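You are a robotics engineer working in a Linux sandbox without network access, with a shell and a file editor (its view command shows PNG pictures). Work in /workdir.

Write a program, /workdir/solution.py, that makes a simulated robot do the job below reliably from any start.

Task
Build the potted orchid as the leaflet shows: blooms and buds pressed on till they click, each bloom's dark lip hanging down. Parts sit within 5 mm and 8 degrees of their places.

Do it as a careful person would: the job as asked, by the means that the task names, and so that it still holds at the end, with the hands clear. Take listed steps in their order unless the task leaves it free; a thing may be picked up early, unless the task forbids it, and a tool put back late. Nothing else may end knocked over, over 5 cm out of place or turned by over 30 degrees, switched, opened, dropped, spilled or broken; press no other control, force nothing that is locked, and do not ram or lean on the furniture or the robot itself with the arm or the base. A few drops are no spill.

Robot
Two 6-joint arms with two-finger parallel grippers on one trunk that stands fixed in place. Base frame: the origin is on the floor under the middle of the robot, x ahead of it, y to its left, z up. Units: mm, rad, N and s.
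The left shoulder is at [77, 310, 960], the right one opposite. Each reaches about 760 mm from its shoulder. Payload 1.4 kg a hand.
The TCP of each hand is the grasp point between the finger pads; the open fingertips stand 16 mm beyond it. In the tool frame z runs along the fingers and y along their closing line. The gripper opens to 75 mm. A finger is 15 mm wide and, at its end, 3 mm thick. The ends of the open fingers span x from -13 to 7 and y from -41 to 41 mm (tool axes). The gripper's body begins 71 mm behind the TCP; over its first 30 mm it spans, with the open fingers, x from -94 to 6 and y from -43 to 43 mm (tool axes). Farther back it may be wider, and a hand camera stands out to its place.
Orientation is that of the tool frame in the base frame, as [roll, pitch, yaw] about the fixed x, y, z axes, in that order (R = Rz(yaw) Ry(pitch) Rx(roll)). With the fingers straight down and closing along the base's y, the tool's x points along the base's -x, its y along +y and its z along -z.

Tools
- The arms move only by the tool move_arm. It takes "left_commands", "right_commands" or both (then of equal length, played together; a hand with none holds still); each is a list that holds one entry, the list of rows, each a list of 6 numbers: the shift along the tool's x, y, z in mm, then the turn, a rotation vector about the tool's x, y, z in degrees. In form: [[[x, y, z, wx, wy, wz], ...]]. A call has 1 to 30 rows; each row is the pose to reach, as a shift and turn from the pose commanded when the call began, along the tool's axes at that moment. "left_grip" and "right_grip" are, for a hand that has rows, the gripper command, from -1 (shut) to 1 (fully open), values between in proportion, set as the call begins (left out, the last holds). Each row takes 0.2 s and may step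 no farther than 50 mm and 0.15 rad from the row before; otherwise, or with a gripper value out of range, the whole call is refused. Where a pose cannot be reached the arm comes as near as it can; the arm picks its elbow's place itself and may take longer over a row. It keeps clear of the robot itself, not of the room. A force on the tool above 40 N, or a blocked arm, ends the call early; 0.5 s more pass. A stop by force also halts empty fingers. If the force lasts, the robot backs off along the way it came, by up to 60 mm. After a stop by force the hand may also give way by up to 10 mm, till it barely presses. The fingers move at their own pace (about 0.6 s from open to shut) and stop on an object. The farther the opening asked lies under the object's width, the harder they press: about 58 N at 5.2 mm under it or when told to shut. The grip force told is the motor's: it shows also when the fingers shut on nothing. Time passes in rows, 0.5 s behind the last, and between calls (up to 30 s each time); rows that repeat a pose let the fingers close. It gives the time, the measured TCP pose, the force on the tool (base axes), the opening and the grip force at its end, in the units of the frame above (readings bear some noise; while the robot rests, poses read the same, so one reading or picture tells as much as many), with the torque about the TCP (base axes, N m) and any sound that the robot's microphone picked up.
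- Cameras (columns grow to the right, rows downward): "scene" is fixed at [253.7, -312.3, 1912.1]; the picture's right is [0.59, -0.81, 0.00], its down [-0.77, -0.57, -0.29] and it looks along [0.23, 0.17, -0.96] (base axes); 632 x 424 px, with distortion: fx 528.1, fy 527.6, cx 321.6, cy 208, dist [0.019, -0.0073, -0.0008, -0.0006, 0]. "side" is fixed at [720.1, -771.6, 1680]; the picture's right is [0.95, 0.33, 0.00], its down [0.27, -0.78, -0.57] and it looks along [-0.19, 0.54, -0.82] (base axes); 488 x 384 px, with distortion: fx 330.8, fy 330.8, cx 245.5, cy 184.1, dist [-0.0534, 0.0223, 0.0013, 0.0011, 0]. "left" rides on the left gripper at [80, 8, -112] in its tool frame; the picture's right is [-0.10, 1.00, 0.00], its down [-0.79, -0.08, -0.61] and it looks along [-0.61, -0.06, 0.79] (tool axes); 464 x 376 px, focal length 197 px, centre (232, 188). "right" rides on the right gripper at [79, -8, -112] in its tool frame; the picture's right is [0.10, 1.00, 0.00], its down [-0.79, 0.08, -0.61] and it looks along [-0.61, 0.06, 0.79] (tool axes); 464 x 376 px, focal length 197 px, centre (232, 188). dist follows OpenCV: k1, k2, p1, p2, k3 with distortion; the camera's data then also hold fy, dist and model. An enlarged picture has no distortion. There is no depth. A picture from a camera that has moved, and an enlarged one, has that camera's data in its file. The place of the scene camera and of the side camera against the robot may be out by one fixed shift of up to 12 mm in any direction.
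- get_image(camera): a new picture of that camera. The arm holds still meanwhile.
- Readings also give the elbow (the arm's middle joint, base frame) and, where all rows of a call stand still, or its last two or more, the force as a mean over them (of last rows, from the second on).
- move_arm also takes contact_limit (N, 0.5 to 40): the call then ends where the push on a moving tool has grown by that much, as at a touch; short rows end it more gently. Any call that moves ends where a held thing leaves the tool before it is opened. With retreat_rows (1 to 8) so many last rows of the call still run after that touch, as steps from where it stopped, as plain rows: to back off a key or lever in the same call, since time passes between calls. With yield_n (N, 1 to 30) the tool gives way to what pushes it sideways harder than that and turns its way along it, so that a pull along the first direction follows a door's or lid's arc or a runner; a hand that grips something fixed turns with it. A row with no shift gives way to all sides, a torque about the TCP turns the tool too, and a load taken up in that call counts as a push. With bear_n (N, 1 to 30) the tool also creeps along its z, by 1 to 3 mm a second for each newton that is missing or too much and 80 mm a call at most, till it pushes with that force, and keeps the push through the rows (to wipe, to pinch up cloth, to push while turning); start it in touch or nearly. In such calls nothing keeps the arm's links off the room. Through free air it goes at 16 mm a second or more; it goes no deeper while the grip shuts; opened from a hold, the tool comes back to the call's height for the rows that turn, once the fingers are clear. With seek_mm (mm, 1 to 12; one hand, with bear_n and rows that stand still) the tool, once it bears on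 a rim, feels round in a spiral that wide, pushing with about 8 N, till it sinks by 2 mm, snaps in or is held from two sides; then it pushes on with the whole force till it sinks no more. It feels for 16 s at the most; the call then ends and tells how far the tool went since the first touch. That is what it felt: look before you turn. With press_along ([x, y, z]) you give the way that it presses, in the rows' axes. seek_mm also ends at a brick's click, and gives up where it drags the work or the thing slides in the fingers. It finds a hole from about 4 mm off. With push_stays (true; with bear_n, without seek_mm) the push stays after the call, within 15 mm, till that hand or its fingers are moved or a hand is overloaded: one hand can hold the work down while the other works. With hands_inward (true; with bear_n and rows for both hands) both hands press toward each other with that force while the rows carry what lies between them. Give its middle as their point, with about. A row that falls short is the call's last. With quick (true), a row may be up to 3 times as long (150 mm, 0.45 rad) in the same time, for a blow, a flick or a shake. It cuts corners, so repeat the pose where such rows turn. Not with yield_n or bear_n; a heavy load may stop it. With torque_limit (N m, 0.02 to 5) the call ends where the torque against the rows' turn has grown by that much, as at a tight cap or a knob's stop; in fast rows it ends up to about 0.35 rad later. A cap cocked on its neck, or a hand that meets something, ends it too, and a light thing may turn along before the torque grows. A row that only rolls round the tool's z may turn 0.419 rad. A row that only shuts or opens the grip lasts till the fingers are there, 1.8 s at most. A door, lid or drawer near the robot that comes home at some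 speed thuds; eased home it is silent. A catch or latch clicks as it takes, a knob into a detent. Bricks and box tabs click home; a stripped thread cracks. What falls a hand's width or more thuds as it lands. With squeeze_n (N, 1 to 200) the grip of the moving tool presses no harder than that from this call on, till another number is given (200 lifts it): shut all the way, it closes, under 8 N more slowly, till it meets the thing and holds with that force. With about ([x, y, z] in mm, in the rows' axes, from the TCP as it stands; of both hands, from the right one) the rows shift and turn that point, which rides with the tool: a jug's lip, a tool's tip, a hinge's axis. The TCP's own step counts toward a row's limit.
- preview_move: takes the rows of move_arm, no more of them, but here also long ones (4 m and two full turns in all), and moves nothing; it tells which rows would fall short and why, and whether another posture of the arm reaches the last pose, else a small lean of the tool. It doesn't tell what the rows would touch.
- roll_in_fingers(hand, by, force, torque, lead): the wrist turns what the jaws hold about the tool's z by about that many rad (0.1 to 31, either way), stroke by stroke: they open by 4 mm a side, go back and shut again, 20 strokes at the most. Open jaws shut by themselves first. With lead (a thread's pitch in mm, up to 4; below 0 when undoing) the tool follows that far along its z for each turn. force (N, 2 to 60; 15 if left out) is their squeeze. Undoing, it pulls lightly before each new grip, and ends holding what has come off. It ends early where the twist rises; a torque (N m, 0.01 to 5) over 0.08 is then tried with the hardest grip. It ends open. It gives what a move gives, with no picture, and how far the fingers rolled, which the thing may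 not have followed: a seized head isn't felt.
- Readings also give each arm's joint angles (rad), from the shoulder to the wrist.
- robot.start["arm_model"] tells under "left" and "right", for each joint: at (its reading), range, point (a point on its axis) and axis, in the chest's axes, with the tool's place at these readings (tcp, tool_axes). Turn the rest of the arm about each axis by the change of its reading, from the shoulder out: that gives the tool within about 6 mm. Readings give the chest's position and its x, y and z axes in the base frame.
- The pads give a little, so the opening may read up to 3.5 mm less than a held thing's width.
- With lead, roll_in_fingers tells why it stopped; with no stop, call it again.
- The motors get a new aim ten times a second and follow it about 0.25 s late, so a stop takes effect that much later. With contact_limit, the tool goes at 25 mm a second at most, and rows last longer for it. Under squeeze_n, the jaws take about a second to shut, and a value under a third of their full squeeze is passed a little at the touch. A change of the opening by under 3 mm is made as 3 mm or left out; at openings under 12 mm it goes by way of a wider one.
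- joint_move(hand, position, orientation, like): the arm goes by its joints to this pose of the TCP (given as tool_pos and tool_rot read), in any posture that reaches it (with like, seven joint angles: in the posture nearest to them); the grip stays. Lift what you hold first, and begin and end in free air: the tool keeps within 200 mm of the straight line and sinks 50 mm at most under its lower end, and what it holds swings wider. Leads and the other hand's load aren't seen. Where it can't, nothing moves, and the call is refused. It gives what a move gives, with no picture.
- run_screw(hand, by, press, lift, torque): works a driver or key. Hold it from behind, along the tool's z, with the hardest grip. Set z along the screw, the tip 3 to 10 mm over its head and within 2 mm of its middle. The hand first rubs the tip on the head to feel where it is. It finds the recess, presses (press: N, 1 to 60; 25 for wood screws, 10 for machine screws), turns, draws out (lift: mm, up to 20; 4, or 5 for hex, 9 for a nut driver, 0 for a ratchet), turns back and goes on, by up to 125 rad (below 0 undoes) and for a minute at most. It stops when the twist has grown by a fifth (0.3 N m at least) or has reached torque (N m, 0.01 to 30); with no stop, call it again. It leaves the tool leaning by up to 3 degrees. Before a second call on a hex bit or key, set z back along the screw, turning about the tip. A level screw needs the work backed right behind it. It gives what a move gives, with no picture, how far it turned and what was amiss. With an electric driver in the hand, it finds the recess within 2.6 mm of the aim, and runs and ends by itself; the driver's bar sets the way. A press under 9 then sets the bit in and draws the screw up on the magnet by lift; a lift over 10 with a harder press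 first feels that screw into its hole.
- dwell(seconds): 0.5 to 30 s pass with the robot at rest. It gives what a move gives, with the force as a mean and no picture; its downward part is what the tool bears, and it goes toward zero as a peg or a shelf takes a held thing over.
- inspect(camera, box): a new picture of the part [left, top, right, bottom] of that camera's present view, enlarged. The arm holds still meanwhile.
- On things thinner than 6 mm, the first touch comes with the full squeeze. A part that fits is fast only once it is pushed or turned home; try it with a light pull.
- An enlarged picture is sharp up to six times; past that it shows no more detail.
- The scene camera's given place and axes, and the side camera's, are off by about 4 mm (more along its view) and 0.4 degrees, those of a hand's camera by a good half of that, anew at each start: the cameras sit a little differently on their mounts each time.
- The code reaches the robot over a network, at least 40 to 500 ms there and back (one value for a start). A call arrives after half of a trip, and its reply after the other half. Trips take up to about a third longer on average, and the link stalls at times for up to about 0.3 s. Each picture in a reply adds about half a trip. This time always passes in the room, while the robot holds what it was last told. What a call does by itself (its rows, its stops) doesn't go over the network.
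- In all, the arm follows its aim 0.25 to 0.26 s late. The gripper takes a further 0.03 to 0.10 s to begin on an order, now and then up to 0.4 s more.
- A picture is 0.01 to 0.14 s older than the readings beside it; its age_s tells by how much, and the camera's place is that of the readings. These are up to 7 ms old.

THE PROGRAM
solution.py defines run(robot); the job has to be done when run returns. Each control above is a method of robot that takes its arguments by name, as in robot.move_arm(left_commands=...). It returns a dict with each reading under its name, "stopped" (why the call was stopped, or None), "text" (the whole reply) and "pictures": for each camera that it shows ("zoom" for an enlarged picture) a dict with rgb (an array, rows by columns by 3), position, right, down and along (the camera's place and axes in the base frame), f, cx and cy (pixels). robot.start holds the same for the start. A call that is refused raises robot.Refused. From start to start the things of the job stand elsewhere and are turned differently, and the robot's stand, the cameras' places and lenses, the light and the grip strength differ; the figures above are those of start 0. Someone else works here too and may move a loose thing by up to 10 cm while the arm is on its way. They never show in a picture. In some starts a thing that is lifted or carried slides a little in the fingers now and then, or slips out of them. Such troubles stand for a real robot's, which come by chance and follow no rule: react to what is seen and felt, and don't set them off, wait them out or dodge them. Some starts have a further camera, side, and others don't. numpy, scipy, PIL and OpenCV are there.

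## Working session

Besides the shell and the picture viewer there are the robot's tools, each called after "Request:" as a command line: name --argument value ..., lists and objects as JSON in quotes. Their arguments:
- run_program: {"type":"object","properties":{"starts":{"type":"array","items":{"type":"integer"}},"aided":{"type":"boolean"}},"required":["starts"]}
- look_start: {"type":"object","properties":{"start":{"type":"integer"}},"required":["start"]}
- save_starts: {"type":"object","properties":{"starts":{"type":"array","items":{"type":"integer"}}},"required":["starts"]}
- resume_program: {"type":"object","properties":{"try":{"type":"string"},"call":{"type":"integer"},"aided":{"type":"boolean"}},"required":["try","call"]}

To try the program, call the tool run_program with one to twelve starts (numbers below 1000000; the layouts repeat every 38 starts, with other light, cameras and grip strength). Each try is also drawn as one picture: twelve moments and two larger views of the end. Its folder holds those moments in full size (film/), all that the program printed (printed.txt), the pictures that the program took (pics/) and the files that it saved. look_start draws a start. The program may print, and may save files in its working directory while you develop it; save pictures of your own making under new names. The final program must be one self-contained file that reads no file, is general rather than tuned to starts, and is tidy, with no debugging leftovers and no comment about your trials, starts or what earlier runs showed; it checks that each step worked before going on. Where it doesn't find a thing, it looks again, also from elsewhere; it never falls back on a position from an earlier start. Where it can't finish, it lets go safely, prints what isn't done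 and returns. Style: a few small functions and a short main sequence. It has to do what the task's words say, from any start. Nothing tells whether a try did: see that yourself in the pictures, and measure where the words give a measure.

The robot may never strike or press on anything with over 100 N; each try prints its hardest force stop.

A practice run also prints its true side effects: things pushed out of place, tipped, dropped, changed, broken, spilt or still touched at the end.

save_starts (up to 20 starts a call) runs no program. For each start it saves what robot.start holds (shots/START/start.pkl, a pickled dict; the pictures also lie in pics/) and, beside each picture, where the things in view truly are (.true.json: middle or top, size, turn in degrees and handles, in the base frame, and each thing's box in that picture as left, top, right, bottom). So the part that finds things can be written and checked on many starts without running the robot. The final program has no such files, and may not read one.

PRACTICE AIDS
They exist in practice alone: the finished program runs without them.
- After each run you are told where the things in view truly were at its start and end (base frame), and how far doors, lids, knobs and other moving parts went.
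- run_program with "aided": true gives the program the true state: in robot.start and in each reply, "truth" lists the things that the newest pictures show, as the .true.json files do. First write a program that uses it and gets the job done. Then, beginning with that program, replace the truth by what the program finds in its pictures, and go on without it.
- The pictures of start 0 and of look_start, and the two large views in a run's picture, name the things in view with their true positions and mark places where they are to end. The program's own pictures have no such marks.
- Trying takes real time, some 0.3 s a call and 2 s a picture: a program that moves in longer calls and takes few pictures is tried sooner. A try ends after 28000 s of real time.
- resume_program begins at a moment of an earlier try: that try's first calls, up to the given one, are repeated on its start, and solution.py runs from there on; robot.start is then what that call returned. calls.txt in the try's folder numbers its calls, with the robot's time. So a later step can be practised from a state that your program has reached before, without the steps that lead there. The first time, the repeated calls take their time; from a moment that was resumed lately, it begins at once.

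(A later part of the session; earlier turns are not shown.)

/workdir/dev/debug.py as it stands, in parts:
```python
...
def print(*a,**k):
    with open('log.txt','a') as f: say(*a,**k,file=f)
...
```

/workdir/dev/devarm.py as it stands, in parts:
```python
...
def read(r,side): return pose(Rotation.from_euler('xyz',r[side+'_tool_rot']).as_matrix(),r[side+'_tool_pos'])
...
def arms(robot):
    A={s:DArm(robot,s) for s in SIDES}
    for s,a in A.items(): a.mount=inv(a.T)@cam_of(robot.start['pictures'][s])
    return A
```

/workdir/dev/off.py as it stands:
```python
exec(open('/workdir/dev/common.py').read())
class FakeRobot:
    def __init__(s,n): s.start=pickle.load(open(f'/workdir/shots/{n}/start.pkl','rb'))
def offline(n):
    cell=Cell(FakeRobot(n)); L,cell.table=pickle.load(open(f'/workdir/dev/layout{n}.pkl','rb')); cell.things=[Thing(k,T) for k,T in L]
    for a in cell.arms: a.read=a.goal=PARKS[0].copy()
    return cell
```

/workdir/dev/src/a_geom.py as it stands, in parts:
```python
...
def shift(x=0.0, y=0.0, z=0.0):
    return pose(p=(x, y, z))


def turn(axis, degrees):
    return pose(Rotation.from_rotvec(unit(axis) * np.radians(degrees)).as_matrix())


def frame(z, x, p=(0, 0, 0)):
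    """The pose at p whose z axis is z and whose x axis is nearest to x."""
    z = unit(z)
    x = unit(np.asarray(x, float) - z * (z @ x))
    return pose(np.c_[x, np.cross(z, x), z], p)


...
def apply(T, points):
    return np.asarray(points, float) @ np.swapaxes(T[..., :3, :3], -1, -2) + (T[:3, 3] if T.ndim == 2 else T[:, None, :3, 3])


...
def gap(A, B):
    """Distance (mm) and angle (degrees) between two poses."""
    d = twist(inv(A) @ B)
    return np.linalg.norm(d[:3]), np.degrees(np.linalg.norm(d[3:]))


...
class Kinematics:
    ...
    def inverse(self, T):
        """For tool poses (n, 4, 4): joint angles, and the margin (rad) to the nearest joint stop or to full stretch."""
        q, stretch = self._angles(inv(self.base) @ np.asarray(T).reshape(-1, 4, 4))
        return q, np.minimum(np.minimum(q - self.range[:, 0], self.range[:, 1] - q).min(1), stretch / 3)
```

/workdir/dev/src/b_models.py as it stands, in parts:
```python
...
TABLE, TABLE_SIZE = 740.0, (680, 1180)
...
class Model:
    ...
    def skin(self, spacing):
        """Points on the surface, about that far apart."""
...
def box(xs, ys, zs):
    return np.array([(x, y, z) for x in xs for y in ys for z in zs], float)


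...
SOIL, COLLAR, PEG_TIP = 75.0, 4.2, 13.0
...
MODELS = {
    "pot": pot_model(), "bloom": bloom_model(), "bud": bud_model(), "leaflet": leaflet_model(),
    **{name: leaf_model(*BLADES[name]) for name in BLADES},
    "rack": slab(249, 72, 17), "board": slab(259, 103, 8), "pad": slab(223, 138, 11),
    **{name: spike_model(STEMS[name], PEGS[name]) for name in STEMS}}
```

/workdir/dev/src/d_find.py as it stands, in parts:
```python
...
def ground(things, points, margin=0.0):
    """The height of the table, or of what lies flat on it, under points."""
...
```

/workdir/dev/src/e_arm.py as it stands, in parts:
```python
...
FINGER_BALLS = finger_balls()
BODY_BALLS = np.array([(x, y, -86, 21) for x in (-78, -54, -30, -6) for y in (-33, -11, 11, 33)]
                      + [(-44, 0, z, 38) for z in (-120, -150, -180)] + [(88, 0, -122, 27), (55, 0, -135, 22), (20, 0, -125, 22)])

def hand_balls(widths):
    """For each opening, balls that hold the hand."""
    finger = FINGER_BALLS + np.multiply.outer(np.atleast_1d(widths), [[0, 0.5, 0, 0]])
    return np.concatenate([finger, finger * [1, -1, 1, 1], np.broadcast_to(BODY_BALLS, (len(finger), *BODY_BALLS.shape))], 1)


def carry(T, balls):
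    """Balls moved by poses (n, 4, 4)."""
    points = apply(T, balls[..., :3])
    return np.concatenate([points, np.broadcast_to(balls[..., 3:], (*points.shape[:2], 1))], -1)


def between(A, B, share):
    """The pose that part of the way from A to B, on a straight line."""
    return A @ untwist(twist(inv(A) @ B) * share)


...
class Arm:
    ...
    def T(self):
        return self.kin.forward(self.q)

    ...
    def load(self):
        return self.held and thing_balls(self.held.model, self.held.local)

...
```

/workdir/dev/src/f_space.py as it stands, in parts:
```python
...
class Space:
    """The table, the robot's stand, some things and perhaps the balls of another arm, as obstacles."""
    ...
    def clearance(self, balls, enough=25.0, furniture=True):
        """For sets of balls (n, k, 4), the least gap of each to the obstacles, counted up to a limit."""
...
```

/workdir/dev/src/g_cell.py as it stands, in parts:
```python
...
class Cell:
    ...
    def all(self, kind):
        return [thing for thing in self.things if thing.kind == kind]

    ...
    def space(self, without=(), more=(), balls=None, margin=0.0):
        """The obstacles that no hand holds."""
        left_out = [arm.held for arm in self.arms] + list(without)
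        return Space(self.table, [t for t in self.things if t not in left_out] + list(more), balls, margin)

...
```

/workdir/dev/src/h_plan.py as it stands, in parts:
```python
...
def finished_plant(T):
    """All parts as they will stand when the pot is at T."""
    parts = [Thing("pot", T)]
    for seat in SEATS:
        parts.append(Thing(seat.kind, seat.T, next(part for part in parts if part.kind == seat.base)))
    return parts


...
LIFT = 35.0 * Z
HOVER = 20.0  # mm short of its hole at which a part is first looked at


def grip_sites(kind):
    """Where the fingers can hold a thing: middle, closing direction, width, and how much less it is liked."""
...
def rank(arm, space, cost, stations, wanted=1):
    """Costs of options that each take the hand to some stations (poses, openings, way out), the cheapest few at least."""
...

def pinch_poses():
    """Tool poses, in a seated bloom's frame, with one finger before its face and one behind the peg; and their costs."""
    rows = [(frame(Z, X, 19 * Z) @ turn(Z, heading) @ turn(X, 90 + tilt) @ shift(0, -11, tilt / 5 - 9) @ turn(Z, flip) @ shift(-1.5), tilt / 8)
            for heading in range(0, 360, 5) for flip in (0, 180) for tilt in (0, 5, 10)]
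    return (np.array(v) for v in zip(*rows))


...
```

View /tmp/m.png

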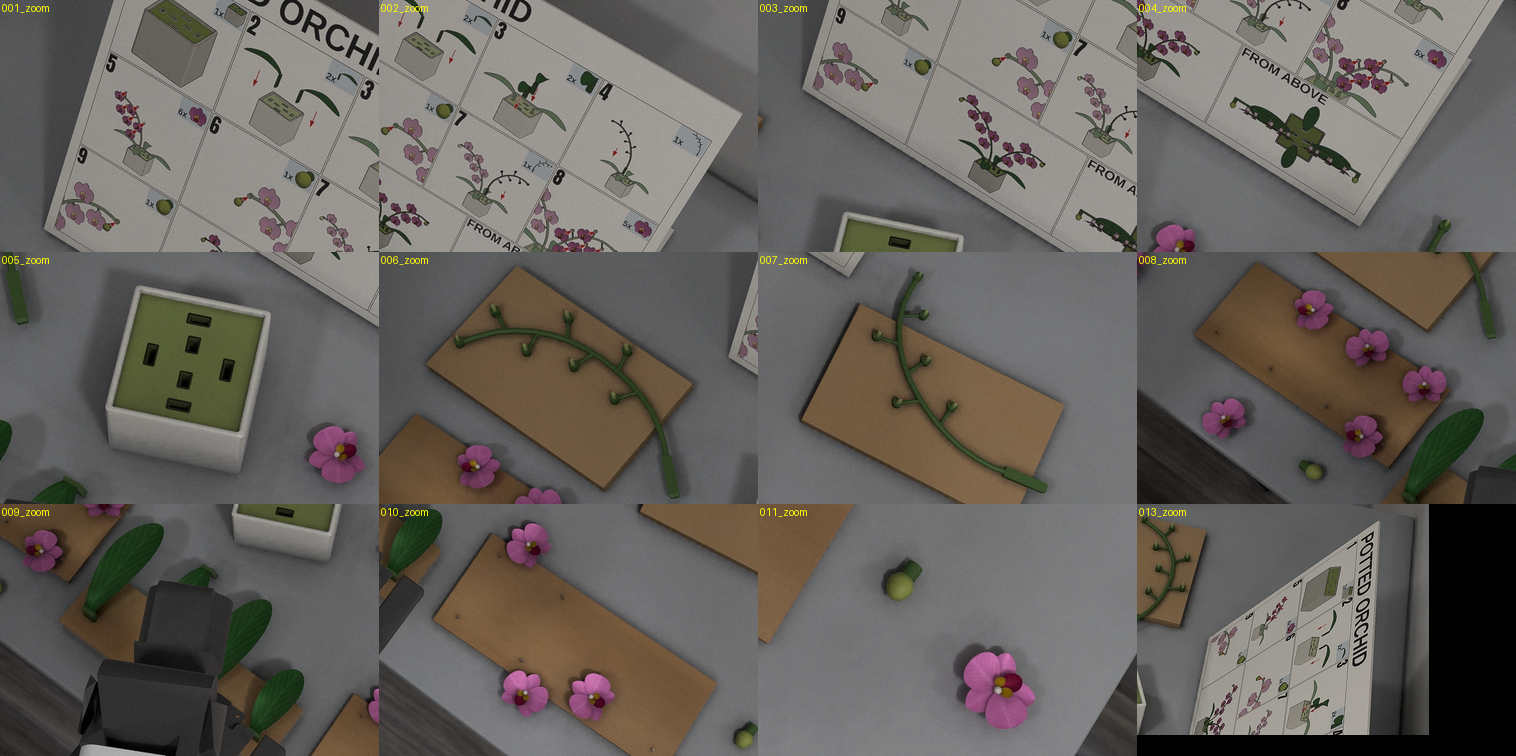

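```bash
cd /workdir; cat dev/common.py | head -20; cat > dev/f7.py <<'EOF'
exec(open('/workdir/dev/off.py').read())
cell=offline(2); base=[t for t in cell.things if t.kind=='leaflet']; base[0].T=shift(760,0,TABLE)
print(cell.arms[0].kin.range, cell.arms[0].kin.points, np.abs(cell.arms[0].kin.links), cell.arms[0].kin.wrist_in_tool)
parts=finished_plant(shift(530,0,TABLE)@turn(Z,0))
i=[k for k,p in enumerate(parts) if p.kind in('bloom','bud')][7]
thing=parts[i]; cell.things=base+parts[:i+1]
height = thing.model.vertices[:, 2].max()
poses, width = thing.T @ shift(z=(height - 21) / 2) @ PINCHES, height + COLLAR + 3
sp=Space(cell.table, [t for t in cell.things if t.parent and t is not thing])
shut = sp.clearance(carry(poses, hand_balls(width + 1)), 5)
S=cell.space()
op=[S.clearance(carry(poses@shift(z=-b), hand_balls(width + 22)), 15) for b in (0,18,40)]
m=[a.kin.inverse(poses)[1] for a in cell.arms]
for k in range(len(poses)):
    if k%3==2 and (k//6)%2==0: print(k,poses[k][:3,2],poses[k][:3,0],'shut %.1f'%shut[k],'open',np.array([o[k] for o in op]),'margin',np.array([x[k] for x in m]))
EOF
python dev/f7.py
```

```text
import glob,pickle,json,sys,time
for f in sorted(glob.glob('/workdir/dev/src/*.py')): exec(compile(open(f).read(),f,'exec'))
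exec(open('/workdir/dev/debug.py').read()); print=say
from PIL import Image
np.set_printoptions(precision=2,suppress=True,linewidth=200)
def loadpic(path):
    p=json.load(open(path[:-4]+'.json')); p['rgb']=np.array(Image.open(path).convert('RGB')); return p
def draw(view,model,T,img=None,col=(255,255,0),up=1):
    if img is None: img=np.clip(view.rgb*170,0,255).astype(np.uint8).copy(); img=cv2.resize(img,None,fx=up,fy=up,interpolation=cv2.INTER_CUBIC)
    a,n,c=outline(view,model,T,3)
    if len(a):
      for p in view.project(apply(T,a)):
        x,y=np.round((p+.5)*up-.5).astype(int)
        if 0<=x<img.shape[1] and 0<=y<img.shape[0]: img[y,x]=col
    return img
def sheet(imgs,out,cols=4,scale=1):
    if scale!=1: imgs=[cv2.resize(i,None,fx=scale,fy=scale,interpolation=cv2.INTER_AREA) for i in imgs]
    h=max(i.shape[0] for i in imgs);w=max(i.shape[1] for i in imgs); rows=(len(imgs)+cols-1)//cols
    M=np.zeros((h*rows,w*cols,3),np.uint8)
    for k,i in enumerate(imgs): M[(k//cols)*h:(k//cols)*h+i.shape[0],(k%cols)*w:(k%cols)*w+i.shape[1]]=i
[[-2.58  3.02]
 [-1.54  2.06]
 [ 0.03  3.05]
 [-1.54  1.54]
 [ 0.03  3.11]
 [-2.06  2.06]] [[  59.9  300.   919.2]
 [  75.2  287.1  960.1]
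 [ 106.8  260.6 1220.9]
 [ 296.3  101.7 1270.1]
 [ 326.9   76.  1196.4]
 [ 296.6  101.  1160.8]] [264.04 252.15  73.94] [ -43.99   -0.03 -166.36]
2 [ 0.17  0.   -0.98] [ 0. -1.  0.] shut -8.2 open [-0.13  0.65  0.94] margin [-0.13 -0.05]
5 [ 0.17  0.   -0.98] [-0.  1. -0.] shut -14.6 open [-12.61  -7.4   -4.94] margin [-0.24  0.06]
14 [ 0.17 -0.17 -0.97] [ 0.   -0.98  0.17] shut -14.9 open [-14.93  -2.23  -2.37] margin [-0.11 -0.1 ]
17 [ 0.17 -0.17 -0.97] [-0.    0.98 -0.17] shut -11.6 open [-9.92 -4.35 -1.47] margin [-0.16  0.02]
26 [ 0.17 -0.34 -0.93] [ 0.   -0.94  0.34] shut -19.9 open [-19.85  -9.26 -16.92] margin [-0.11 -0.16]
29 [ 0.17 -0.34 -0.93] [-0.    0.94 -0.34] shut -13.4 open [-12.94 -10.48  -3.68] margin [-0.09 -0.15]
38 [ 0.17 -0.49 -0.85] [ 0.   -0.87  0.5 ] shut -19.9 open [-19.9  -20.53 -18.03] margin [-0.13 -0.24]
41 [ 0.17 -0.49 -0.85] [-0.    0.87 -0.5 ] shut -11.5 open [-11.52 -10.95  -6.07] margin [ 0.1  -0.28]
50 [ 0.17 -0.63 -0.75] [ 0.   -0.77  0.64] shut -22.6 open [-22.64 -20.9  -20.8 ] margin [-0.17 -0.34]
53 [ 0.17 -0.63 -0.75] [-0.    0.77 -0.64] shut -16.4 open [-16.36 -10.01  -8.77] margin [ 0.21 -0.39]
62 [ 0.17 -0.75 -0.63] [ 0.   -0.64  0.77] shut -24.2 open [-24.24 -21.07 -19.57] margin [-0.25 -0.46]
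65 [ 0.17 -0.75 -0.63] [-0.    0.64 -0.77] shut -18.4 open [-18.35 -16.41  -3.99] margin [ 0.29 -0.53]
74 [ 0.17 -0.85 -0.49] [ 0.   -0.5   0.87] shut -21.9 open [-21.86 -24.14 -20.36] margin [-0.36 -0.6 ]
77 [ 0.17 -0.85 -0.49] [-0.    0.5  -0.87] shut -20.0 open [-20.01 -19.37 -16.64] margin [ 0.36 -0.69]
86 [ 0.17 -0.93 -0.34] [ 0.   -0.34  0.94] shut -23.6 open [-23.6  -19.61 -15.61] margin [-0.54 -0.77]
89 [ 0.17 -0.93 -0.34] [-0.    0.34 -0.94] shut -22.6 open [-22.56 -20.73 -20.52] margin [ 0.41 -0.89]
98 [ 0.17 -0.97 -0.17] [ 0.   -0.17  0.98] shut -20.4 open [-20.37 -20.21 -19.28] margin [-0.79 -0.97]
101 [ 0.17 -0.97 -0.17] [-0.    0.17 -0.98] shut -22.0 open [-21.97 -20.29 -19.64] margin [ 0.45 -1.1 ]
110 [ 0.17 -0.98 -0.  ] [ 0. -0.  1.] shut -20.3 open [-20.34 -19.26 -19.53] margin [-1.08 -1.19]
113 [ 0.17 -0.98 -0.  ] [-0.  0. -1.] shut -24.6 open [-24.56 -24.45 -18.77] margin [ 0.44 -1.33]
122 [ 0.17 -0.97  0.17] [0.   0.17 0.98] shut -19.5 open [-26.78 -19.66 -19.49] margin [-0.81 -1.8 ]
125 [ 0.17 -0.97  0.17] [-0.   -0.17 -0.98] shut -22.3 open [-22.25 -20.23 -17.74] margin [ 0.02 -1.67]
134 [ 0.17 -0.93  0.34] [0.   0.34 0.94] shut -17.8 open [-36.52 -24.14 -20.09] margin [-0.59 -1.58]
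137 [ 0.17 -0.93  0.34] [-0.   -0.34 -0.94] shut -23.5 open [-23.51 -24.57 -16.24] margin [-0.3  -1.47]
146 [ 0.17 -0.85  0.49] [0.   0.5  0.87] shut -20.8 open [-31.8  -37.56 -40.51] margin [-0.45 -1.39]
149 [ 0.17 -0.85  0.49] [-0.   -0.5  -0.87] shut -20.2 open [-20.19 -25.63 -36.46] margin [-0.5 -1.3]
158 [ 0.17 -0.75  0.63] [0.   0.64 0.77] shut -42.8 open [-42.84 -54.23 -68.16] margin [-0.35 -1.23]
161 [ 0.17 -0.75  0.63] [-0.   -0.64 -0.77] shut -26.5 open [-26.53 -37.92 -51.85] margin [-0.61 -1.16]
170 [ 0.17 -0.63  0.75] [0.   0.77 0.64] shut -60.2 open [-60.16 -73.74 -90.34] margin [-0.29 -1.1 ]
173 [ 0.17 -0.63  0.75] [-0.   -0.77 -0.64] shut -31.8 open [-31.76 -45.34 -61.94] margin [-0.64 -1.04]
182 [ 0.17 -0.49  0.85] [0.   0.87 0.5 ] shut -72.3 open [ -72.27  -87.62 -106.39] margin [-0.39 -0.98]
185 [ 0.17 -0.49  0.85] [-0.   -0.87 -0.5 ] shut -32.3 open [-36.45 -47.66 -66.42] margin [-0.56 -0.94]
194 [ 0.17 -0.34  0.93] [0.   0.94 0.34] shut -78.8 open [ -78.79  -95.45 -115.81] margin [-0.48 -0.89]
197 [ 0.17 -0.34  0.93] [-0.   -0.94 -0.34] shut -47.7 open [-47.67 -64.32 -84.68] margin [-0.5  -0.85]
206 [ 0.17 -0.17  0.97] [0.   0.98 0.17] shut -79.5 open [ -79.52  -96.98 -118.32] margin [-0.57 -0.81]
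209 [ 0.17 -0.17  0.97] [-0.   -0.98 -0.17] shut -63.7 open [ -63.72  -81.18 -102.52] margin [-0.6  -0.78]
218 [ 0.17 -0.    0.98] [0. 1. 0.] shut -74.4 open [ -74.45  -92.18 -113.84] margin [-0.66 -0.74]
221 [ 0.17 -0.    0.98] [-0. -1. -0.] shut -74.4 open [ -74.45  -92.18 -113.84] margin [-0.7  -0.71]
230 [0.17 0.17 0.97] [ 0.    0.98 -0.17] shut -63.7 open [ -63.72  -81.18 -102.52] margin [-0.75 -0.67]
233 [0.17 0.17 0.97] [-0.   -0.98  0.17] shut -79.5 open [ -79.52  -96.98 -118.32] margin [-0.8  -0.64]
242 [0.17 0.34 0.93] [ 0.    0.94 -0.34] shut -47.7 open [-47.67 -64.32 -84.68] margin [-0.85 -0.85]
245 [0.17 0.34 0.93] [-0.   -0.94  0.34] shut -78.8 open [ -78.79  -95.45 -115.81] margin [-0.9  -0.57]
254 [0.17 0.49 0.85] [ 0.    0.87 -0.5 ] shut -32.3 open [-32.3  -47.66 -66.42] margin [-0.96 -0.91]
257 [0.17 0.49 0.85] [-0.   -0.87  0.5 ] shut -72.3 open [ -72.27  -87.62 -106.39] margin [-1.01 -0.51]
266 [0.17 0.63 0.75] [ 0.    0.77 -0.64] shut -31.8 open [-31.76 -45.34 -61.94] margin [-1.07 -0.92]
269 [0.17 0.63 0.75] [-0.   -0.77  0.64] shut -60.2 open [-60.16 -73.74 -90.34] margin [-1.14 -0.66]
278 [0.17 0.75 0.63] [ 0.    0.64 -0.77] shut -26.5 open [-26.53 -37.92 -51.85] margin [-1.2  -0.89]
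281 [0.17 0.75 0.63] [-0.   -0.64  0.77] shut -42.8 open [-42.84 -54.23 -68.16] margin [-1.28 -0.71]
290 [0.17 0.85 0.49] [ 0.    0.5  -0.87] shut -16.8 open [-16.77 -25.63 -36.46] margin [-1.35 -0.81]
293 [0.17 0.85 0.49] [-0.   -0.5   0.87] shut -20.8 open [-20.82 -29.68 -40.51] margin [-1.44 -0.7 ]
302 [0.17 0.93 0.34] [ 0.    0.34 -0.94] shut -7.9 open [ -2.77  -8.83 -16.24] margin [-1.51 -0.63]
305 [0.17 0.93 0.34] [-0.   -0.34  0.94] shut -17.7 open [-17.74 -13.98  -9.89] margin [-1.62 -0.6 ]
314 [0.17 0.97 0.17] [ 0.    0.17 -0.98] shut -12.3 open [-10.06  -5.79  -2.64] margin [-1.69 -0.27]
317 [0.17 0.97 0.17] [-0.   -0.17  0.98] shut -18.4 open [-18.37 -10.86  -8.48] margin [-1.81 -0.63]
326 [0.17 0.98 0.  ] [ 0.  0. -1.] shut -18.5 open [-18.5  -18.56 -10.02] margin [-1.33  0.3 ]
329 [0.17 0.98 0.  ] [-0. -0.  1.] shut -16.9 open [-14.85  -8.57  -0.32] margin [-1.21 -1.08]
338 [ 0.17  0.97 -0.17] [ 0.   -0.17 -0.98] shut -15.8 open [-15.81 -19.73 -16.13] margin [-1.14  0.37]
341 [ 0.17  0.97 -0.17] [-0.    0.17  0.98] shut -16.0 open [-10.85  -0.31  15.  ] margin [-1.02 -0.59]
350 [ 0.17  0.93 -0.34] [ 0.   -0.34 -0.94] shut -16.9 open [-16.88 -15.83 -18.8 ] margin [-0.94  0.46]
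353 [ 0.17  0.93 -0.34] [-0.    0.34  0.94] shut -0.7 open [ 3.22  8.5  11.41] margin [-0.84 -0.26]
362 [ 0.17  0.85 -0.49] [ 0.   -0.5  -0.87] shut -19.0 open [-18.98 -16.52 -19.86] margin [-0.77  0.42]
365 [ 0.17  0.85 -0.49] [-0.    0.5   0.87] shut -9.2 open [ -9.17  -1.3  -12.65] margin [-0.67 -0.07]
374 [ 0.17  0.75 -0.63] [ 0.   -0.64 -0.77] shut -17.1 open [-17.08 -19.67 -10.96] margin [-0.6   0.38]
377 [ 0.17  0.75 -0.63] [-0.    0.64  0.77] shut -18.6 open [-18.6  -14.94 -15.33] margin [-0.61  0.02]
386 [ 0.17  0.63 -0.75] [ 0.   -0.77 -0.64] shut -19.1 open [-19.06  -7.36  -7.18] margin [-0.46  0.33]
389 [ 0.17  0.63 -0.75] [-0.    0.77  0.64] shut -18.2 open [-18.22 -17.61 -12.52] margin [-0.54  0.07]
398 [ 0.17  0.49 -0.85] [ 0.   -0.87 -0.5 ] shut -18.8 open [-18.77  -9.06  -8.02] margin [-0.33  0.28]
401 [ 0.17  0.49 -0.85] [-0.    0.87  0.5 ] shut -17.8 open [-17.85 -20.33 -11.3 ] margin [-0.47  0.1 ]
410 [ 0.17  0.34 -0.93] [ 0.   -0.94 -0.34] shut -10.5 open [-10.49  -3.82  -2.04] margin [-0.24  0.22]
413 [ 0.17  0.34 -0.93] [-0.    0.94  0.34] shut -19.1 open [-19.08 -15.54 -10.11] margin [-0.39  0.1 ]
422 [ 0.17  0.17 -0.97] [ 0.   -0.98 -0.17] shut -7.3 open [1.97 2.26 1.64] margin [-0.17  0.14]
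425 [ 0.17  0.17 -0.97] [-0.    0.98  0.17] shut -18.2 open [-18.25  -7.45  -7.95] margin [-0.32  0.09]
```

```bash
cd /workdir; python - <<'EOF'
import re
p='dev/src/e_arm.py'; s=open(p).read()
old=s[s.index('BODY_BALLS = '):s.index('def hand_balls')]
new='''BODY_BALLS = np.array([(x, y, -80, 11) for x in np.linspace(-85, -3, 7) for y in np.linspace(-35, 35, 6)]
                      + [(x, y, -96, 18) for x in np.linspace(-78, -10, 4) for y in (-30, 0, 30)]
                      + [(-44, 0, z, 38) for z in (-125, -150, -180)] + [(88, 0, -122, 27), (55, 0, -135, 22), (20, 0, -125, 22)])


'''
s=s.replace(old,new); open(p,'w').write(s)
EOF
cat > dev/f8.py <<'EOF'
exec(open('/workdir/dev/off.py').read())
cell=offline(2); print(len(FINGER_BALLS))
rows=[(h,t,r,f) for h in range(0,360,5) for t in (0,7,14,20) for r in (0,-8,8) for f in (0,180)]
def P(h,t,r,f,top):
    # back fingertip 5 mm past the axis at tilt 0
    W=top+7
    return shift(z=(top-7)/2)@frame(Z,X)@turn(Z,h)@turn(X,90)@turn(X,t)@turn(Z,r)@shift(0,0,5-16+W/2*np.sin(np.radians(t))-t/5)@turn(Z,f)@shift(-1.5)
print(P(0,20,0,0,22)[:3,2],apply(P(0,20,0,0,22),[[1.5,14,16],[1.5,-14,16]]))
parts=finished_plant(shift(0,0,TABLE)); out=[]
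table=np.array([[-1000,-1000],[1000,1000.]])
for i,p in enumerate(parts):
    if p.kind in('bloom','bud'):
        top=p.model.vertices[:,2].max()+2; poses=p.T@np.array([P(*r,top) for r in rows]); W=top+7
        ok=poses[:,2,2]<0.35; idx=np.flatnonzero(ok)
        others=Space(table,parts[:i]); allp=Space(table,parts[:i+1])
        shut=others.clearance(carry(poses[idx],hand_balls(W+3)),6,False); idx=idx[shut>-1]; shut=shut[shut>-1]
        c=np.min([allp.clearance(carry(poses[idx]@shift(z=-b),hand_balls(W+18)),8,False) for b in (0,8,16,24,32)],0)
        out.append((poses[idx],np.array(rows)[idx],shut,c)); print(len(out)-1,[(t,int(((c>2)&(np.array(rows)[idx,1]==t)).sum())) for t in (0,7,14,20)])
pickle.dump(out,open('/tmp/pin.pkl','wb'))
EOF
time python dev/f8.py
```

```text
54
[ 0.   -0.94 -0.34] [[  0.   -10.39  18.62]
 [  0.    -0.81  -7.69]]
0 [(0, 61), (7, 25), (14, 15), (20, 15)]
1 [(0, 122), (7, 122), (14, 127), (20, 132)]
2 [(0, 97), (7, 31), (14, 18), (20, 18)]
3 [(0, 192), (7, 171), (14, 162), (20, 161)]
4 [(0, 163), (7, 46), (14, 18), (20, 18)]
5 [(0, 200), (7, 190), (14, 188), (20, 188)]
6 [(0, 179), (7, 168), (14, 162), (20, 160)]
7 [(0, 6), (7, 3), (14, 6), (20, 7)]
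8 [(0, 49), (7, 45), (14, 49), (20, 56)]
9 [(0, 78), (7, 24), (14, 10), (20, 10)]
10 [(0, 154), (7, 142), (14, 148), (20, 159)]
11 [(0, 148), (7, 57), (14, 22), (20, 18)]
12 [(0, 182), (7, 179), (14, 178), (20, 177)]
real	0m19.218s
user	0m18.061s
sys	0m0.306s
```

```bash
cd /workdir; cat > dev/f9.py <<'EOF'
exec(open('/workdir/dev/off.py').read())
cell=offline(2); out=pickle.load(open('/tmp/pin.pkl','rb'))
P,R,shut,c=out[7]
for p,r,s,cc in zip(P,R,shut,c):
    if cc>0.5: print(r,p[:3,2],p[:3,0],'%.1f %.1f'%(s,cc),[round(a.kin.inverse(shift(x)@p)[1][0],2) for x in (470,530) for a in cell.arms[1:]])
def best(T,maxt,least):
    m=[]
    for P,R,shut,c in out:
        k=(c>least)&(R[:,1]<=maxt)
        m.append(max(np.minimum(a.kin.inverse(T@P[k])[1],a.kin.inverse(T@P[k]@shift(z=-32))[1]).max(initial=-1) for a in cell.arms))
    return np.array(m)
for maxt in (7,14,20):
  for y in (-60,-30,0,30):
    print('tilt',maxt,'y',y,'yaw',list(range(-25,16,5)))
    for x in (450,490,530):
        print(x,' '.join('%3d/%2d'%(100*m.min(),m.argmin()) for yaw in range(-25,16,5) for m in [best(shift(x,y,0)@turn(Z,yaw),maxt,2)]))
EOF
time python dev/f9.py
```

```text
[0 0 0 0] [-0.  0. -1.] [ 0. -1.  0.] 1.2 3.8 [np.float64(0.04), np.float64(-0.15)]
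[250   0   0   0] [-0.    0.94  0.34] [ 0.    0.34 -0.94] 1.2 8.0 [np.float64(-1.03), np.float64(-0.83)]
[250   0   8   0] [-0.    0.94  0.34] [-0.14  0.34 -0.93] 0.7 8.0 [np.float64(-1.01), np.float64(-0.8)]
[250   7   8   0] [0.12 0.93 0.34] [-0.14  0.35 -0.92] 1.2 8.0 [np.float64(-0.87), np.float64(-0.67)]
[250  14   8   0] [0.24 0.91 0.33] [-0.14  0.37 -0.92] 1.0 8.0 [np.float64(-0.76), np.float64(-0.57)]
[250  20   8   0] [0.34 0.88 0.32] [-0.13  0.38 -0.91] -0.4 4.8 [np.float64(-0.69), np.float64(-0.5)]
[255   0   0   0] [-0.    0.97  0.26] [ 0.    0.26 -0.97] 0.8 0.6 [np.float64(-0.92), np.float64(-0.74)]
[255   0   8   0] [-0.    0.97  0.26] [-0.14  0.26 -0.96] 0.8 0.7 [np.float64(-0.91), np.float64(-0.71)]
[255   7   8   0] [0.12 0.96 0.26] [-0.14  0.27 -0.95] 1.1 2.3 [np.float64(-0.72), np.float64(-0.53)]
[285   7  -8 180] [ 0.12  0.96 -0.26] [-0.14  0.27  0.95] 0.9 6.1 [np.float64(-0.19), np.float64(-0.15)]
[285  14  -8 180] [ 0.24  0.94 -0.25] [-0.14  0.29  0.95] 0.8 5.7 [np.float64(-0.38), np.float64(-0.35)]
[285  20  -8 180] [ 0.34  0.91 -0.24] [-0.13  0.3   0.94] 0.7 5.6 [np.float64(-0.48), np.float64(-0.46)]
[290  14   0 180] [ 0.24  0.91 -0.33] [-0.    0.34  0.94] 0.7 7.2 [np.float64(-0.39), np.float64(-0.36)]
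[290  14  -8 180] [ 0.24  0.91 -0.33] [-0.14  0.37  0.92] 0.9 6.5 [np.float64(-0.24), np.float64(-0.21)]
[290  14   8 180] [ 0.24  0.91 -0.33] [0.14 0.31 0.94] 0.6 1.0 [np.float64(-0.54), np.float64(-0.5)]
[290  20   0 180] [ 0.34  0.88 -0.32] [-0.    0.34  0.94] 0.7 7.3 [np.float64(-0.5), np.float64(-0.48)]
[290  20  -8 180] [ 0.34  0.88 -0.32] [-0.13  0.38  0.91] 0.9 6.3 [np.float64(-0.36), np.float64(-0.33)]
[290  20   8 180] [ 0.34  0.88 -0.32] [0.13 0.29 0.95] 0.8 2.5 [np.float64(-0.65), np.float64(-0.62)]
[295  14   0 180] [ 0.24  0.88 -0.41] [-0.    0.42  0.91] 0.6 3.6 [np.float64(-0.28), np.float64(-0.25)]
[295  14   8 180] [ 0.24  0.88 -0.41] [0.14 0.39 0.91] 0.6 7.6 [np.float64(-0.43), np.float64(-0.39)]
[295  20   0 180] [ 0.34  0.85 -0.4 ] [-0.    0.42  0.91] 0.6 3.5 [np.float64(-0.4), np.float64(-0.37)]
[295  20   8 180] [ 0.34  0.85 -0.4 ] [0.13 0.38 0.92] 0.8 8.0 [np.float64(-0.55), np.float64(-0.51)]
[300  20   8 180] [ 0.34  0.81 -0.47] [0.13 0.45 0.88] 0.7 0.6 [np.float64(-0.46), np.float64(-0.42)]
[345   0   0   0] [-0.    0.26 -0.97] [ 0.   -0.97 -0.26] 1.0 1.0 [np.float64(0.22), np.float64(-0.07)]
[345   0   8   0] [-0.    0.26 -0.97] [-0.14 -0.96 -0.26] 0.7 3.8 [np.float64(0.21), np.float64(-0.08)]
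[350   0   0   0] [-0.    0.17 -0.98] [ 0.   -0.98 -0.17] 1.2 8.0 [np.float64(0.18), np.float64(-0.09)]
[355   0   0   0] [-0.    0.09 -1.  ] [ 0.   -1.   -0.09] 1.1 8.0 [np.float64(0.14), np.float64(-0.12)]
tilt 7 y -60 yaw [-25, -20, -15, -10, -5, 0, 5, 10, 15]
450  20/ 6  21/ 6  21/ 6  22/ 6  30/ 7  28/12  21/12  16/12   8/10
490   5/ 6   7/ 6   9/ 6  10/ 6  21/ 7  19/ 7  13/12   7/12  -7/10
530 -11/ 6 -10/ 6 -10/ 6  -9/ 6   3/ 7  16/12   0/12 -19/ 9 -22/10
tilt 7 y -30 yaw [-25, -20, -15, -10, -5, 0, 5, 10, 15]
450  13/ 6  14/ 6  15/ 6  17/ 6  27/ 7  26/ 7  24/ 7  17/12  12/10
490  -7/ 6  -6/ 6  -5/ 6   0/ 6  17/ 7  15/ 7  18/12   6/12  -2/10
530 -15/ 6 -14/ 6 -14/ 6 -13/ 6  -9/ 7   0/ 7   5/12 -19/12 -20/12
tilt 7 y 0 yaw [-25, -20, -15, -10, -5, 0, 5, 10, 15]
450   1/ 6   3/ 6   6/ 6   8/ 6  19/ 6  22/ 7  20/ 7  20/12  12/12
490 -11/ 6 -11/ 6 -10/ 6  -5/ 6  11/ 6   9/ 7   4/ 7   9/12  -6/12
530 -14/ 6 -19/ 6 -18/ 6 -17/ 6  -8/ 7 -10/ 7   7/ 7 -14/12 -18/11
tilt 7 y 30 yaw [-25, -20, -15, -10, -5, 0, 5, 10, 15]
450  15/ 6   5/ 6   1/ 6   5/ 6  13/ 6  17/ 7  15/ 7  12/ 7  19/12
490   3/ 6  -6/ 6 -15/ 6  -8/ 6   4/ 7  -8/ 7 -10/ 7  11/ 7   6/12
530 -10/ 6 -18/ 6 -23/ 6 -22/ 6 -12/ 6 -13/ 7  -8/ 7  -4/12 -15/11
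tilt 14 y -60 yaw [-25, -20, -15, -10, -5, 0, 5, 10, 15]
450  20/ 6  21/ 6  31/ 6  32/ 7  30/ 7  29/ 7  27/ 9  21/ 9  18/11
490   5/ 6   7/ 6  19/ 6  23/ 7  21/ 7  19/ 7  22/ 7  13/ 9   6/11
530 -11/ 6 -10/ 6  -9/ 6   9/ 7   3/ 7  18/ 9  17/ 9  -9/11 -20/11
tilt 14 y -30 yaw [-25, -20, -15, -10, -5, 0, 5, 10, 15]
450  22/ 6  17/ 6  24/ 6  29/ 7  27/ 7  26/ 7  24/ 7  23/ 9  17/ 9
490  11/ 6   4/ 6  12/ 6  19/ 7  17/ 7  15/ 7  22/ 9  15/ 9   4/11
530  -7/ 6 -11/ 6 -14/ 6   0/ 7  -9/ 7   0/ 7  18/11   1/ 9 -19/11
tilt 14 y 0 yaw [-25, -20, -15, -10, -5, 0, 5, 10, 15]
450  26/ 6  23/ 6  22/ 6  25/ 7  24/ 7  22/ 7  20/ 7  22/ 7  16/ 9
490  18/ 6  18/ 6  12/ 6  15/ 7  12/ 7   9/ 7   4/ 7  22/11   8/11
530   3/ 6  -1/ 7 -12/ 6  -7/ 7  -8/ 7 -10/ 7   7/ 7  20/ 9 -12/11
tilt 14 y 30 yaw [-25, -20, -15, -10, -5, 0, 5, 10, 15]
450  25/ 7  24/ 7  22/ 7  21/ 7  19/ 7  17/ 7  15/ 7  12/ 7  22/ 9
490  14/ 7  13/ 7  10/ 7   8/ 7   4/ 7  -8/ 7 -10/ 7  11/ 7  21/11
530  -7/ 7  -8/ 7  -9/ 7 -10/ 7 -12/ 7 -13/ 7  -8/ 7  11/11  -6/ 9
tilt 20 y -60 yaw [-25, -20, -15, -10, -5, 0, 5, 10, 15]
450  25/ 6  30/ 6  33/ 7  32/ 7  30/ 7  29/ 7  27/ 9  21/ 9  18/11
490  17/ 6  19/ 6  24/ 7  23/ 7  21/ 7  19/ 7  22/ 7  13/ 9   6/11
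530   0/ 6   1/ 6  12/ 7   9/ 7   3/ 7  18/ 9  17/ 9  12/11 -20/11
tilt 20 y -30 yaw [-25, -20, -15, -10, -5, 0, 5, 10, 15]
450  29/ 6  29/ 6  30/ 7  29/ 7  27/ 7  26/ 7  24/ 7  23/ 9  17/ 9
490  22/ 6  22/ 6  21/ 7  19/ 7  17/ 7  15/ 7  22/ 9  15/ 9  12/11
530  11/ 6   9/ 7   6/ 7   0/ 7  -9/ 7   0/ 7  18/11   1/ 9  -2/ 9
tilt 20 y 0 yaw [-25, -20, -15, -10, -5, 0, 5, 10, 15]
450  29/ 7  28/ 7  27/ 7  25/ 7  24/ 7  22/ 7  20/ 7  22/ 7  16/ 9
490  20/ 7  18/ 7  17/ 7  15/ 7  12/ 7   9/ 7   4/ 7  22/11   8/11
530   4/ 7  -1/ 7  -6/ 7  -7/ 7  -8/ 7 -10/ 7   7/ 7  20/ 9   6/11
tilt 20 y 30 yaw [-25, -20, -15, -10, -5, 0, 5, 10, 15]
450  25/ 7  24/ 7  22/ 7  21/ 7  19/ 7  17/ 7  15/ 7  12/ 7  22/ 9
490  14/ 7  13/ 7  10/ 7   8/ 7   4/ 7  -8/ 7 -10/ 7  11/ 7  21/11
530  -7/ 7  -8/ 7  -9/ 7 -10/ 7 -12/ 7 -13/ 7  -8/ 7  11/11  -6/ 9
real	0m6.957s
user	0m6.741s
sys	0m0.109s
```

```bash
cd /workdir; cat runs/022_start5/log.txt | grep -v "fit fit" | cut -c1-170; python - <<'EOF'
import json
for n in range(20):
    t=json.load(open(f'/workdir/shots/{n}/pics/000_scene.true.json'))['things']
    pot=[x for x in t if 'pot' in x['name']]
    print(n,[(x['centre'][:2],x['yaw']) for x in pot],[(x['name'][:1],x['centre'][:2],x['tilt']) for x in t if 'leaf' in x['name'] and 'leaflet' not in x['name']])
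EOF
```

```text
[-0.2  -0.26 -1.   -0.69 -0.4  -0.33  0.32 -0.96]
hover call 82 t 226.9 miss [-1.23 -2.03  2.08] F [-9.3, 4.4, 0.8] w 52.9 0.1
above call 85 t 226.9 miss [ 2.23 -4.09  4.55] F [-9.3, 4.4, 0.8] w 52.9 0.1
   tool in pot [-19.83   0.71 -21.63  -0.47  -0.23   0.38] pot [474.7   31.86 740.24] [-0.   -0.01  1.  ]
[-0.46  0.51 -2.15]
near call 93 t 245.5 miss [-0.18  0.29 -1.91] F [2.3, 1.0, 3.7] w 52.9 0.2
   tool in pot [-4.14  0.15 -5.81  0.3  -0.03 -0.08] pot [474.38  32.3  740.11] [ 0.   -0.01  1.  ]
in call 96 t 247.7 miss [ 0.93 -1.19  2.95] F [1.0, 0.3, 3.4] w 52.9 0.0
   tool in pot [-2.9   0.46 -1.75 -0.28 -0.31 -0.  ] pot [474.37  32.26 739.88] [ 0.   -0.01  1.  ]
gripped call 100 t 250.3 miss [ 0.69 -1.41  2.77] F [2.6, -0.3, 4.3] w 50.0 31.2
   tool in pot [-2.63 -0.02 -1.98 -0.39 -0.26 -0.  ] pot [474.52  31.67 739.68] [-0.   -0.01  1.  ]
0.33 call 103 t 253.9 miss [-8.87  0.3  -2.64] F [-11.0, 7.1, 0.9] w 50.0 31.1
   tool in pot [-3.25  0.12 -1.13 -0.42  1.3  -0.78] pot [484.2   26.37 740.35] [-0.01 -0.01  1.  ]
0.66 call 106 t 257.1 miss [-14.37   0.32  -3.15] F [-8.8, 6.4, 1.3] w 50.0 31.0
   tool in pot [-3.52  0.14 -0.44 -0.27  2.38 -0.97] pot [497.9   20.34 740.31] [-0.01 -0.    1.  ]
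1 call 109 t 260.4 miss [-17.26  -0.93  -3.04] F [-12.6, 8.9, 1.0] w 50.0 31.7
   tool in pot [-3.7   0.07  0.14 -0.24  3.25 -0.66] pot [514.8   12.61 740.85] [-0.01 -0.    1.  ]
lift call 112 t 264.0 miss [-23.75   5.47 -30.77] F [-9.6, 6.0, -9.4] w 50.0 31.6
   tool in pot [-5.08  0.22  0.94  0.69  6.26 -0.93] pot [507.86  21.43 742.92] [ 0.02 -0.    1.  ]
lift call 115 t 266.2 miss [-30.7   11.53 -42.75] F [-10.1, 6.3, -13.2] w 50.0 30.5
   tool in pot [-5.34  0.29  0.9   0.69  7.2  -1.07] pot [498.84  29.75 745.67] [0.03 0.03 1.  ]
down call 118 t 270.7 miss [-26.64   7.62  -0.41] F [0.4, 0.1, 10.4] w 50.0 31.5
   tool in pot [-5.2  -0.04  0.66 -0.3   6.39 -0.28] pot [504.18  22.34 740.84] [-0. -0.  1.]
open call 120 t 273.2 miss [-18.5    4.35   0.5 ] F [-1.0, 0.5, 8.0] w 54.0 0.1
out call 123 t 276.2 miss [-3.41 -2.89 -8.17] F [-1.4, 1.3, -3.9] w 54.0 0.1
   tool in pot [-32.54  -0.19  -6.43   0.02   1.27   0.08] pot [511.47  19.51 741.42] [ 0.   -0.01  1.  ]
0 [([639.0, -36.0], -156.0)] [('l', [475.0, -84.0], 3), ('l', [475.0, 52.0], 3), ('s', [491.0, -18.0], 10), ('s', [455.0, -152.0], 3)]
1 [([626.0, 75.0], 91.0)] [('l', [475.0, -34.0], 3), ('l', [376.0, -39.0], 18), ('s', [516.0, 24.0], 27), ('s', [545.0, -105.0], 27)]
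2 [([480.0, -4.0], 84.0)] [('l', [379.0, -69.0], 79), ('l', [378.0, 88.0], 3), ('s', [356.0, 20.0], 3), ('s', [289.0, -121.0], 10)]
3 [([581.0, -97.0], -49.0)] [('l', [433.0, -87.0], 3), ('l', [320.0, -103.0], 18), ('s', [501.0, 28.0], 27), ('s', [408.0, -153.0], 3)]
4 [([600.0, 109.0], -43.0)] [('l', [644.0, -50.0], 18), ('l', [425.0, 152.0], 3), ('s', [405.0, 84.0], 3), ('s', [324.0, 29.0], 27)]
5 [([470.0, 34.0], -69.0)] [('l', [325.0, -34.0], 3), ('l', [325.0, 102.0], 3), ('s', [305.0, 34.0], 3), ('s', [305.0, -102.0], 3)]
6 [([588.0, -50.0], -90.0)] [('l', [362.0, -94.0], 18), ('l', [412.0, 57.0], 3), ('s', [474.0, -27.0], 27), ('s', [609.0, -158.0], 27)]
7 [([573.0, -51.0], -1.0)] [('l', [375.0, -34.0], 3), ('l', [273.0, 46.0], 18), ('s', [530.0, 123.0], 27), ('s', [368.0, 58.0], 10)]
8 [([603.0, -67.0], -98.0)] [('l', [442.0, -80.0], 3), ('l', [443.0, 56.0], 3), ('s', [423.0, -12.0], 3), ('s', [422.0, -148.0], 3)]
9 [([510.0, -86.0], 108.0)] [('l', [325.0, -84.0], 3), ('l', [325.0, 52.0], 3), ('s', [305.0, -16.0], 3), ('s', [217.0, -118.0], 27)]
10 [([512.0, 18.0], -158.0)] [('l', [325.0, 16.0], 3), ('l', [325.0, 152.0], 3), ('s', [543.0, 189.0], 27), ('s', [220.0, 3.0], 27)]
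11 [([611.0, 41.0], -89.0)] [('l', [425.0, 16.0], 3), ('l', [425.0, 152.0], 3), ('s', [405.0, 84.0], 3), ('s', [321.0, -59.0], 82)]
12 [([564.0, 45.0], -65.0)] [('l', [317.0, 26.0], 18), ('l', [375.0, 152.0], 3), ('s', [355.0, 84.0], 3), ('s', [355.0, -52.0], 3)]
13 [([518.0, 28.0], 102.0)] [('l', [353.0, -40.0], 7), ('l', [356.0, 98.0], 3), ('s', [337.0, 30.0], 3), ('s', [338.0, -106.0], 3)]
14 [([604.0, -64.0], -179.0)] [('l', [460.0, -80.0], 3), ('l', [451.0, 55.0], 3), ('s', [435.0, -14.0], 3), ('s', [612.0, -234.0], 27)]
15 [([649.0, 75.0], 4.0)] [('l', [475.0, 16.0], 3), ('l', [475.0, 152.0], 3), ('s', [455.0, 84.0], 3), ('s', [455.0, -52.0], 3)]
16 [([561.0, -62.0], -78.0)] [('l', [370.0, -33.0], 3), ('l', [357.0, 102.0], 3), ('s', [344.0, 33.0], 3), ('s', [356.0, -103.0], 3)]
17 [([523.0, 39.0], 28.0)] [('l', [368.0, -32.0], 3), ('l', [366.0, 104.0], 3), ('s', [347.0, 36.0], 3), ('s', [349.0, -100.0], 3)]
18 [([551.0, -25.0], -82.0)] [('l', [362.0, -37.0], 3), ('l', [458.0, 97.0], 18), ('s', [343.0, 31.0], 3), ('s', [340.0, -104.0], 3)]
19 [([524.0, 59.0], -39.0)] [('l', [375.0, -34.0], 3), ('l', [375.0, 102.0], 3), ('s', [272.0, 98.0], 27), ('s', [322.0, -109.0], 10)]
```

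```bash
cd /workdir; python - <<'EOF'
p='dev/src/h_plan.py'; s=open(p).read()
s=s[:s.index('def pinch_poses():')]
s+='''@functools.lru_cache(None)
def pinch_poses(kind):
    """Tool poses, in the frame of a bloom or bud on its peg, with a finger before it and one behind the peg; their costs and span."""
    top = MODELS[kind].vertices[:, 2].max() + 2
    rows = [(shift(z=top / 2 - 3.5) @ turn(Z, heading) @ turn(X, 90 + tilt) @ turn(Z, roll) @ shift(z=tilt / 20 - 11) @ turn(Z, flip) @ shift(-1.5),
             tilt / 12 + abs(roll) / 10) for heading in range(0, 360, 5) for tilt in (0, 7, 14) for roll in (0, -7, 7) for flip in (0, 180)]
    return *(np.array(v) for v in zip(*rows)), top + 7


def clear_pinches(table, part, plant):
    """The pinches of a part that keep the hand off the rest of the plant, and their costs."""
    poses, cost, span = pinch_poses(part.kind)
    poses, rest = part.T @ poses, Space(table, [t for t in plant if t is not part])
    keep = np.flatnonzero(poses[:, 2, 2] < 0.2)
    for width, back, least in (span + 3, 0, -1), (span + PINCH_ROOM, 0, 1.5), (span + PINCH_ROOM, 16, 1.5), (span + PINCH_ROOM, 32, 2):
        keep = keep[rest.clearance(carry(poses[keep] @ shift(z=-back), hand_balls(width)), 3, False) > least] if len(keep) else keep
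    return poses[keep], cost[keep]


def pot_path(start, end):
    """Poses on the pot's way to its place; the last stretch goes straight toward the robot."""
    before = shift(np.clip(start[0, 3] - end[0, 3], 0, 25)) @ end
    legs = [(A, B, int(max(np.array(gap(A, B)) / (5, 3))) + 1) for A, B in ((start, before), (before, end))]
    return np.array([between(A, B, (i + 1) / n) for A, B, n in legs for i in range(n)])


def pot_footprints(poses):
    return apply(poses, np.concatenate([apply(turn(Z, a), box([50.5], np.linspace(-50.5, 50.5, 15), [0])) for a in range(0, 360, 90)])).reshape(-1, 3)


def choose_pot_place(cell):
    """Where the pot can be dragged to so that the arms reach to pinch every peg, with few things in the way."""
    plant = finished_plant(shift(z=TABLE))
    pegs = [clear_pinches(cell.table, part, plant[:i]) for i, part in enumerate(plant) if part.kind in ("bloom", "bud")]
    nearest = max(apply(rack.T, rack.model.vertices)[:, 0].max() for rack in cell.all("rack")) + 58
    loose = [cKDTree(t.skin[:, :2]) for t in cell.things if t.loose]

    @functools.lru_cache(None)
    def reach(x, y, yaw):
        T = shift(x, y) @ turn(Z, yaw)
        return min(max((arm.kin.inverse(T @ poses)[1] - 0.03 * cost).max() for arm in cell.arms) for poses, cost in pegs)

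    def merit(x, y, yaw):
        swept = pot_footprints(pot_path(cell.pot.T, shift(x, y, TABLE) @ turn(Z, yaw)))
        if (ground(cell.things, swept, 4) > TABLE).any():
            return -1
        in_way = sum(tree.query(swept[:, :2], distance_upper_bound=POT_ROOM)[0].min() < POT_ROOM for tree in loose)
        return min(reach(x, y, yaw - 2.5), reach(x, y, yaw + 2.5), 0.2) - 0.02 * in_way - abs(y - cell.pot.T[1, 3]) / 1e4 - abs(yaw) / 1e3

    x, y, yaw = max(box(max(nearest, 430) + np.arange(0, 80, 18), range(-90, 50, 15), range(-10, 11, 5)), key=lambda place: merit(*place))
    return shift(x, y, TABLE) @ turn(Z, yaw)
'''
s=s.replace('''HOVER = 20.0  # mm short of its hole at which a part is first looked at
''','''HOVER = 20.0  # mm short of its hole at which a part is first looked at
PINCH_ROOM = 18.0  # mm by which the fingers are opened wider than a pinch needs
POT_ROOM = 14.0  # mm kept free beside the pot's way
''')
open(p,'w').write(s)
EOF
cat > dev/f10.py <<'EOF'
exec(open('/workdir/dev/off.py').read())
for n in (0,1,2,3,4,6,7,8,9,10):
    cell=offline(n); t=time.time()
    if cell.pot.T[0,0]<0: cell.pot.T=cell.pot.T@turn(Z,180)
    T=choose_pot_place(cell); t1=time.time()-t
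    swept=pot_footprints(pot_path(cell.pot.T,T)); way=[x.kind for x in cell.things if x.loose and cKDTree(x.skin[:,:2]).query(swept[:,:2])[0].min()<POT_ROOM]
    parts=finished_plant(T); base=[x for x in cell.things if not x.loose and x.kind!='pot']; out=[]; pot=cell.pot
    for i,p in enumerate(parts):
        if p.kind in('bloom','bud'):
            cell.things=base+parts[:i+1]; poses,cost=clear_pinches(cell.table,p,parts[:i]); w=pinch_poses(p.kind)[2]+PINCH_ROOM
            out.append(min(rank(a,cell.space(),cost,[(poses,w,0*Z)]).min() for a in cell.arms))
    print(n,'front',cell.table[0,0],'from',pot.T[:2,3],round(np.degrees(np.arctan2(pot.T[1,0],pot.T[0,0]))),'to',T[:2,3],round(np.degrees(np.arctan2(T[1,0],T[0,0]))),'t %.0f'%t1,way,np.round(out,1),flush=True)
EOF
time python dev/f10.py
```

```text
0 front 344.0 from [633.41 -43.19] -66 to [524.42 -90.  ] 0 t 10 ['long leaf', 'short leaf', 'short leaf'] [0.  0.  0.  0.  0.1 0.1 0.  1.6 0.3 0.3 0.6 0.7 0.9]
1 front 342.0 from [620.69  76.07] 1 to [522.79 -90.  ] 0 t 9 ['short spike', 'long leaf', 'short leaf', 'short leaf'] [0.  0.  0.  0.  0.1 0.1 0.  1.6 0.3 0.3 0.6 0.7 0.9]
2 front 256.0 from [486.71  -3.18] -5 to [473.88 -15.  ] -5 t 10 ['long leaf'] [0.  0.  0.  0.  0.  0.3 0.6 0.4 0.  0.1 0.  0.  0. ]
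3 front 292.0 from [576.38 -93.69] 41 to [507.5 -90. ] 0 t 10 ['long leaf'] [0.  0.  0.  0.  0.  0.  0.  0.4 0.2 0.1 0.6 0.6 0.7]
4 front 292.0 from [592.61 111.4 ] 47 to [468.29 -15.  ] 0 t 10 ['bloom', 'long leaf'] [0.  0.  0.  0.  0.  0.  0.1 0.4 0.1 0.1 0.  0.  0. ]
6 front 304.0 from [593.5 -46.2] 0 to [497.92 -60.  ] 0 t 10 ['short leaf'] [0.  0.  0.  0.  0.1 0.  0.  0.5 0.1 0.1 0.  0.1 0.6]
7 front 252.0 from [577.5  -58.14] 89 to [504.89 -90.  ] 0 t 10 ['bloom'] [0.  0.  0.  0.  0.  0.  0.  0.4 0.1 0.1 0.6 0.6 0.7]
8 front 290.0 from [595.01 -50.3 ] -7 to [488.57 -45.  ] 0 t 9 ['long leaf', 'short leaf'] [0.  0.  0.  0.  0.1 0.  0.  0.4 0.2 0.1 0.  0.  0.6]
9 front 198.0 from [506.33 -86.57] 18 to [484. -90.] 0 t 9 [] [0.  0.  0.  0.  0.  0.  0.  0.2 0.  0.1 0.6 0.3 0.6]
10 front 208.0 from [520.42  21.71] -68 to [466. -15.] 0 t 9 [] [0.  0.  0.  0.  0.  0.  0.1 0.4 0.1 0.1 0.  0.  0. ]
real	3m0.588s
user	2m54.485s
sys	0m0.993s
```

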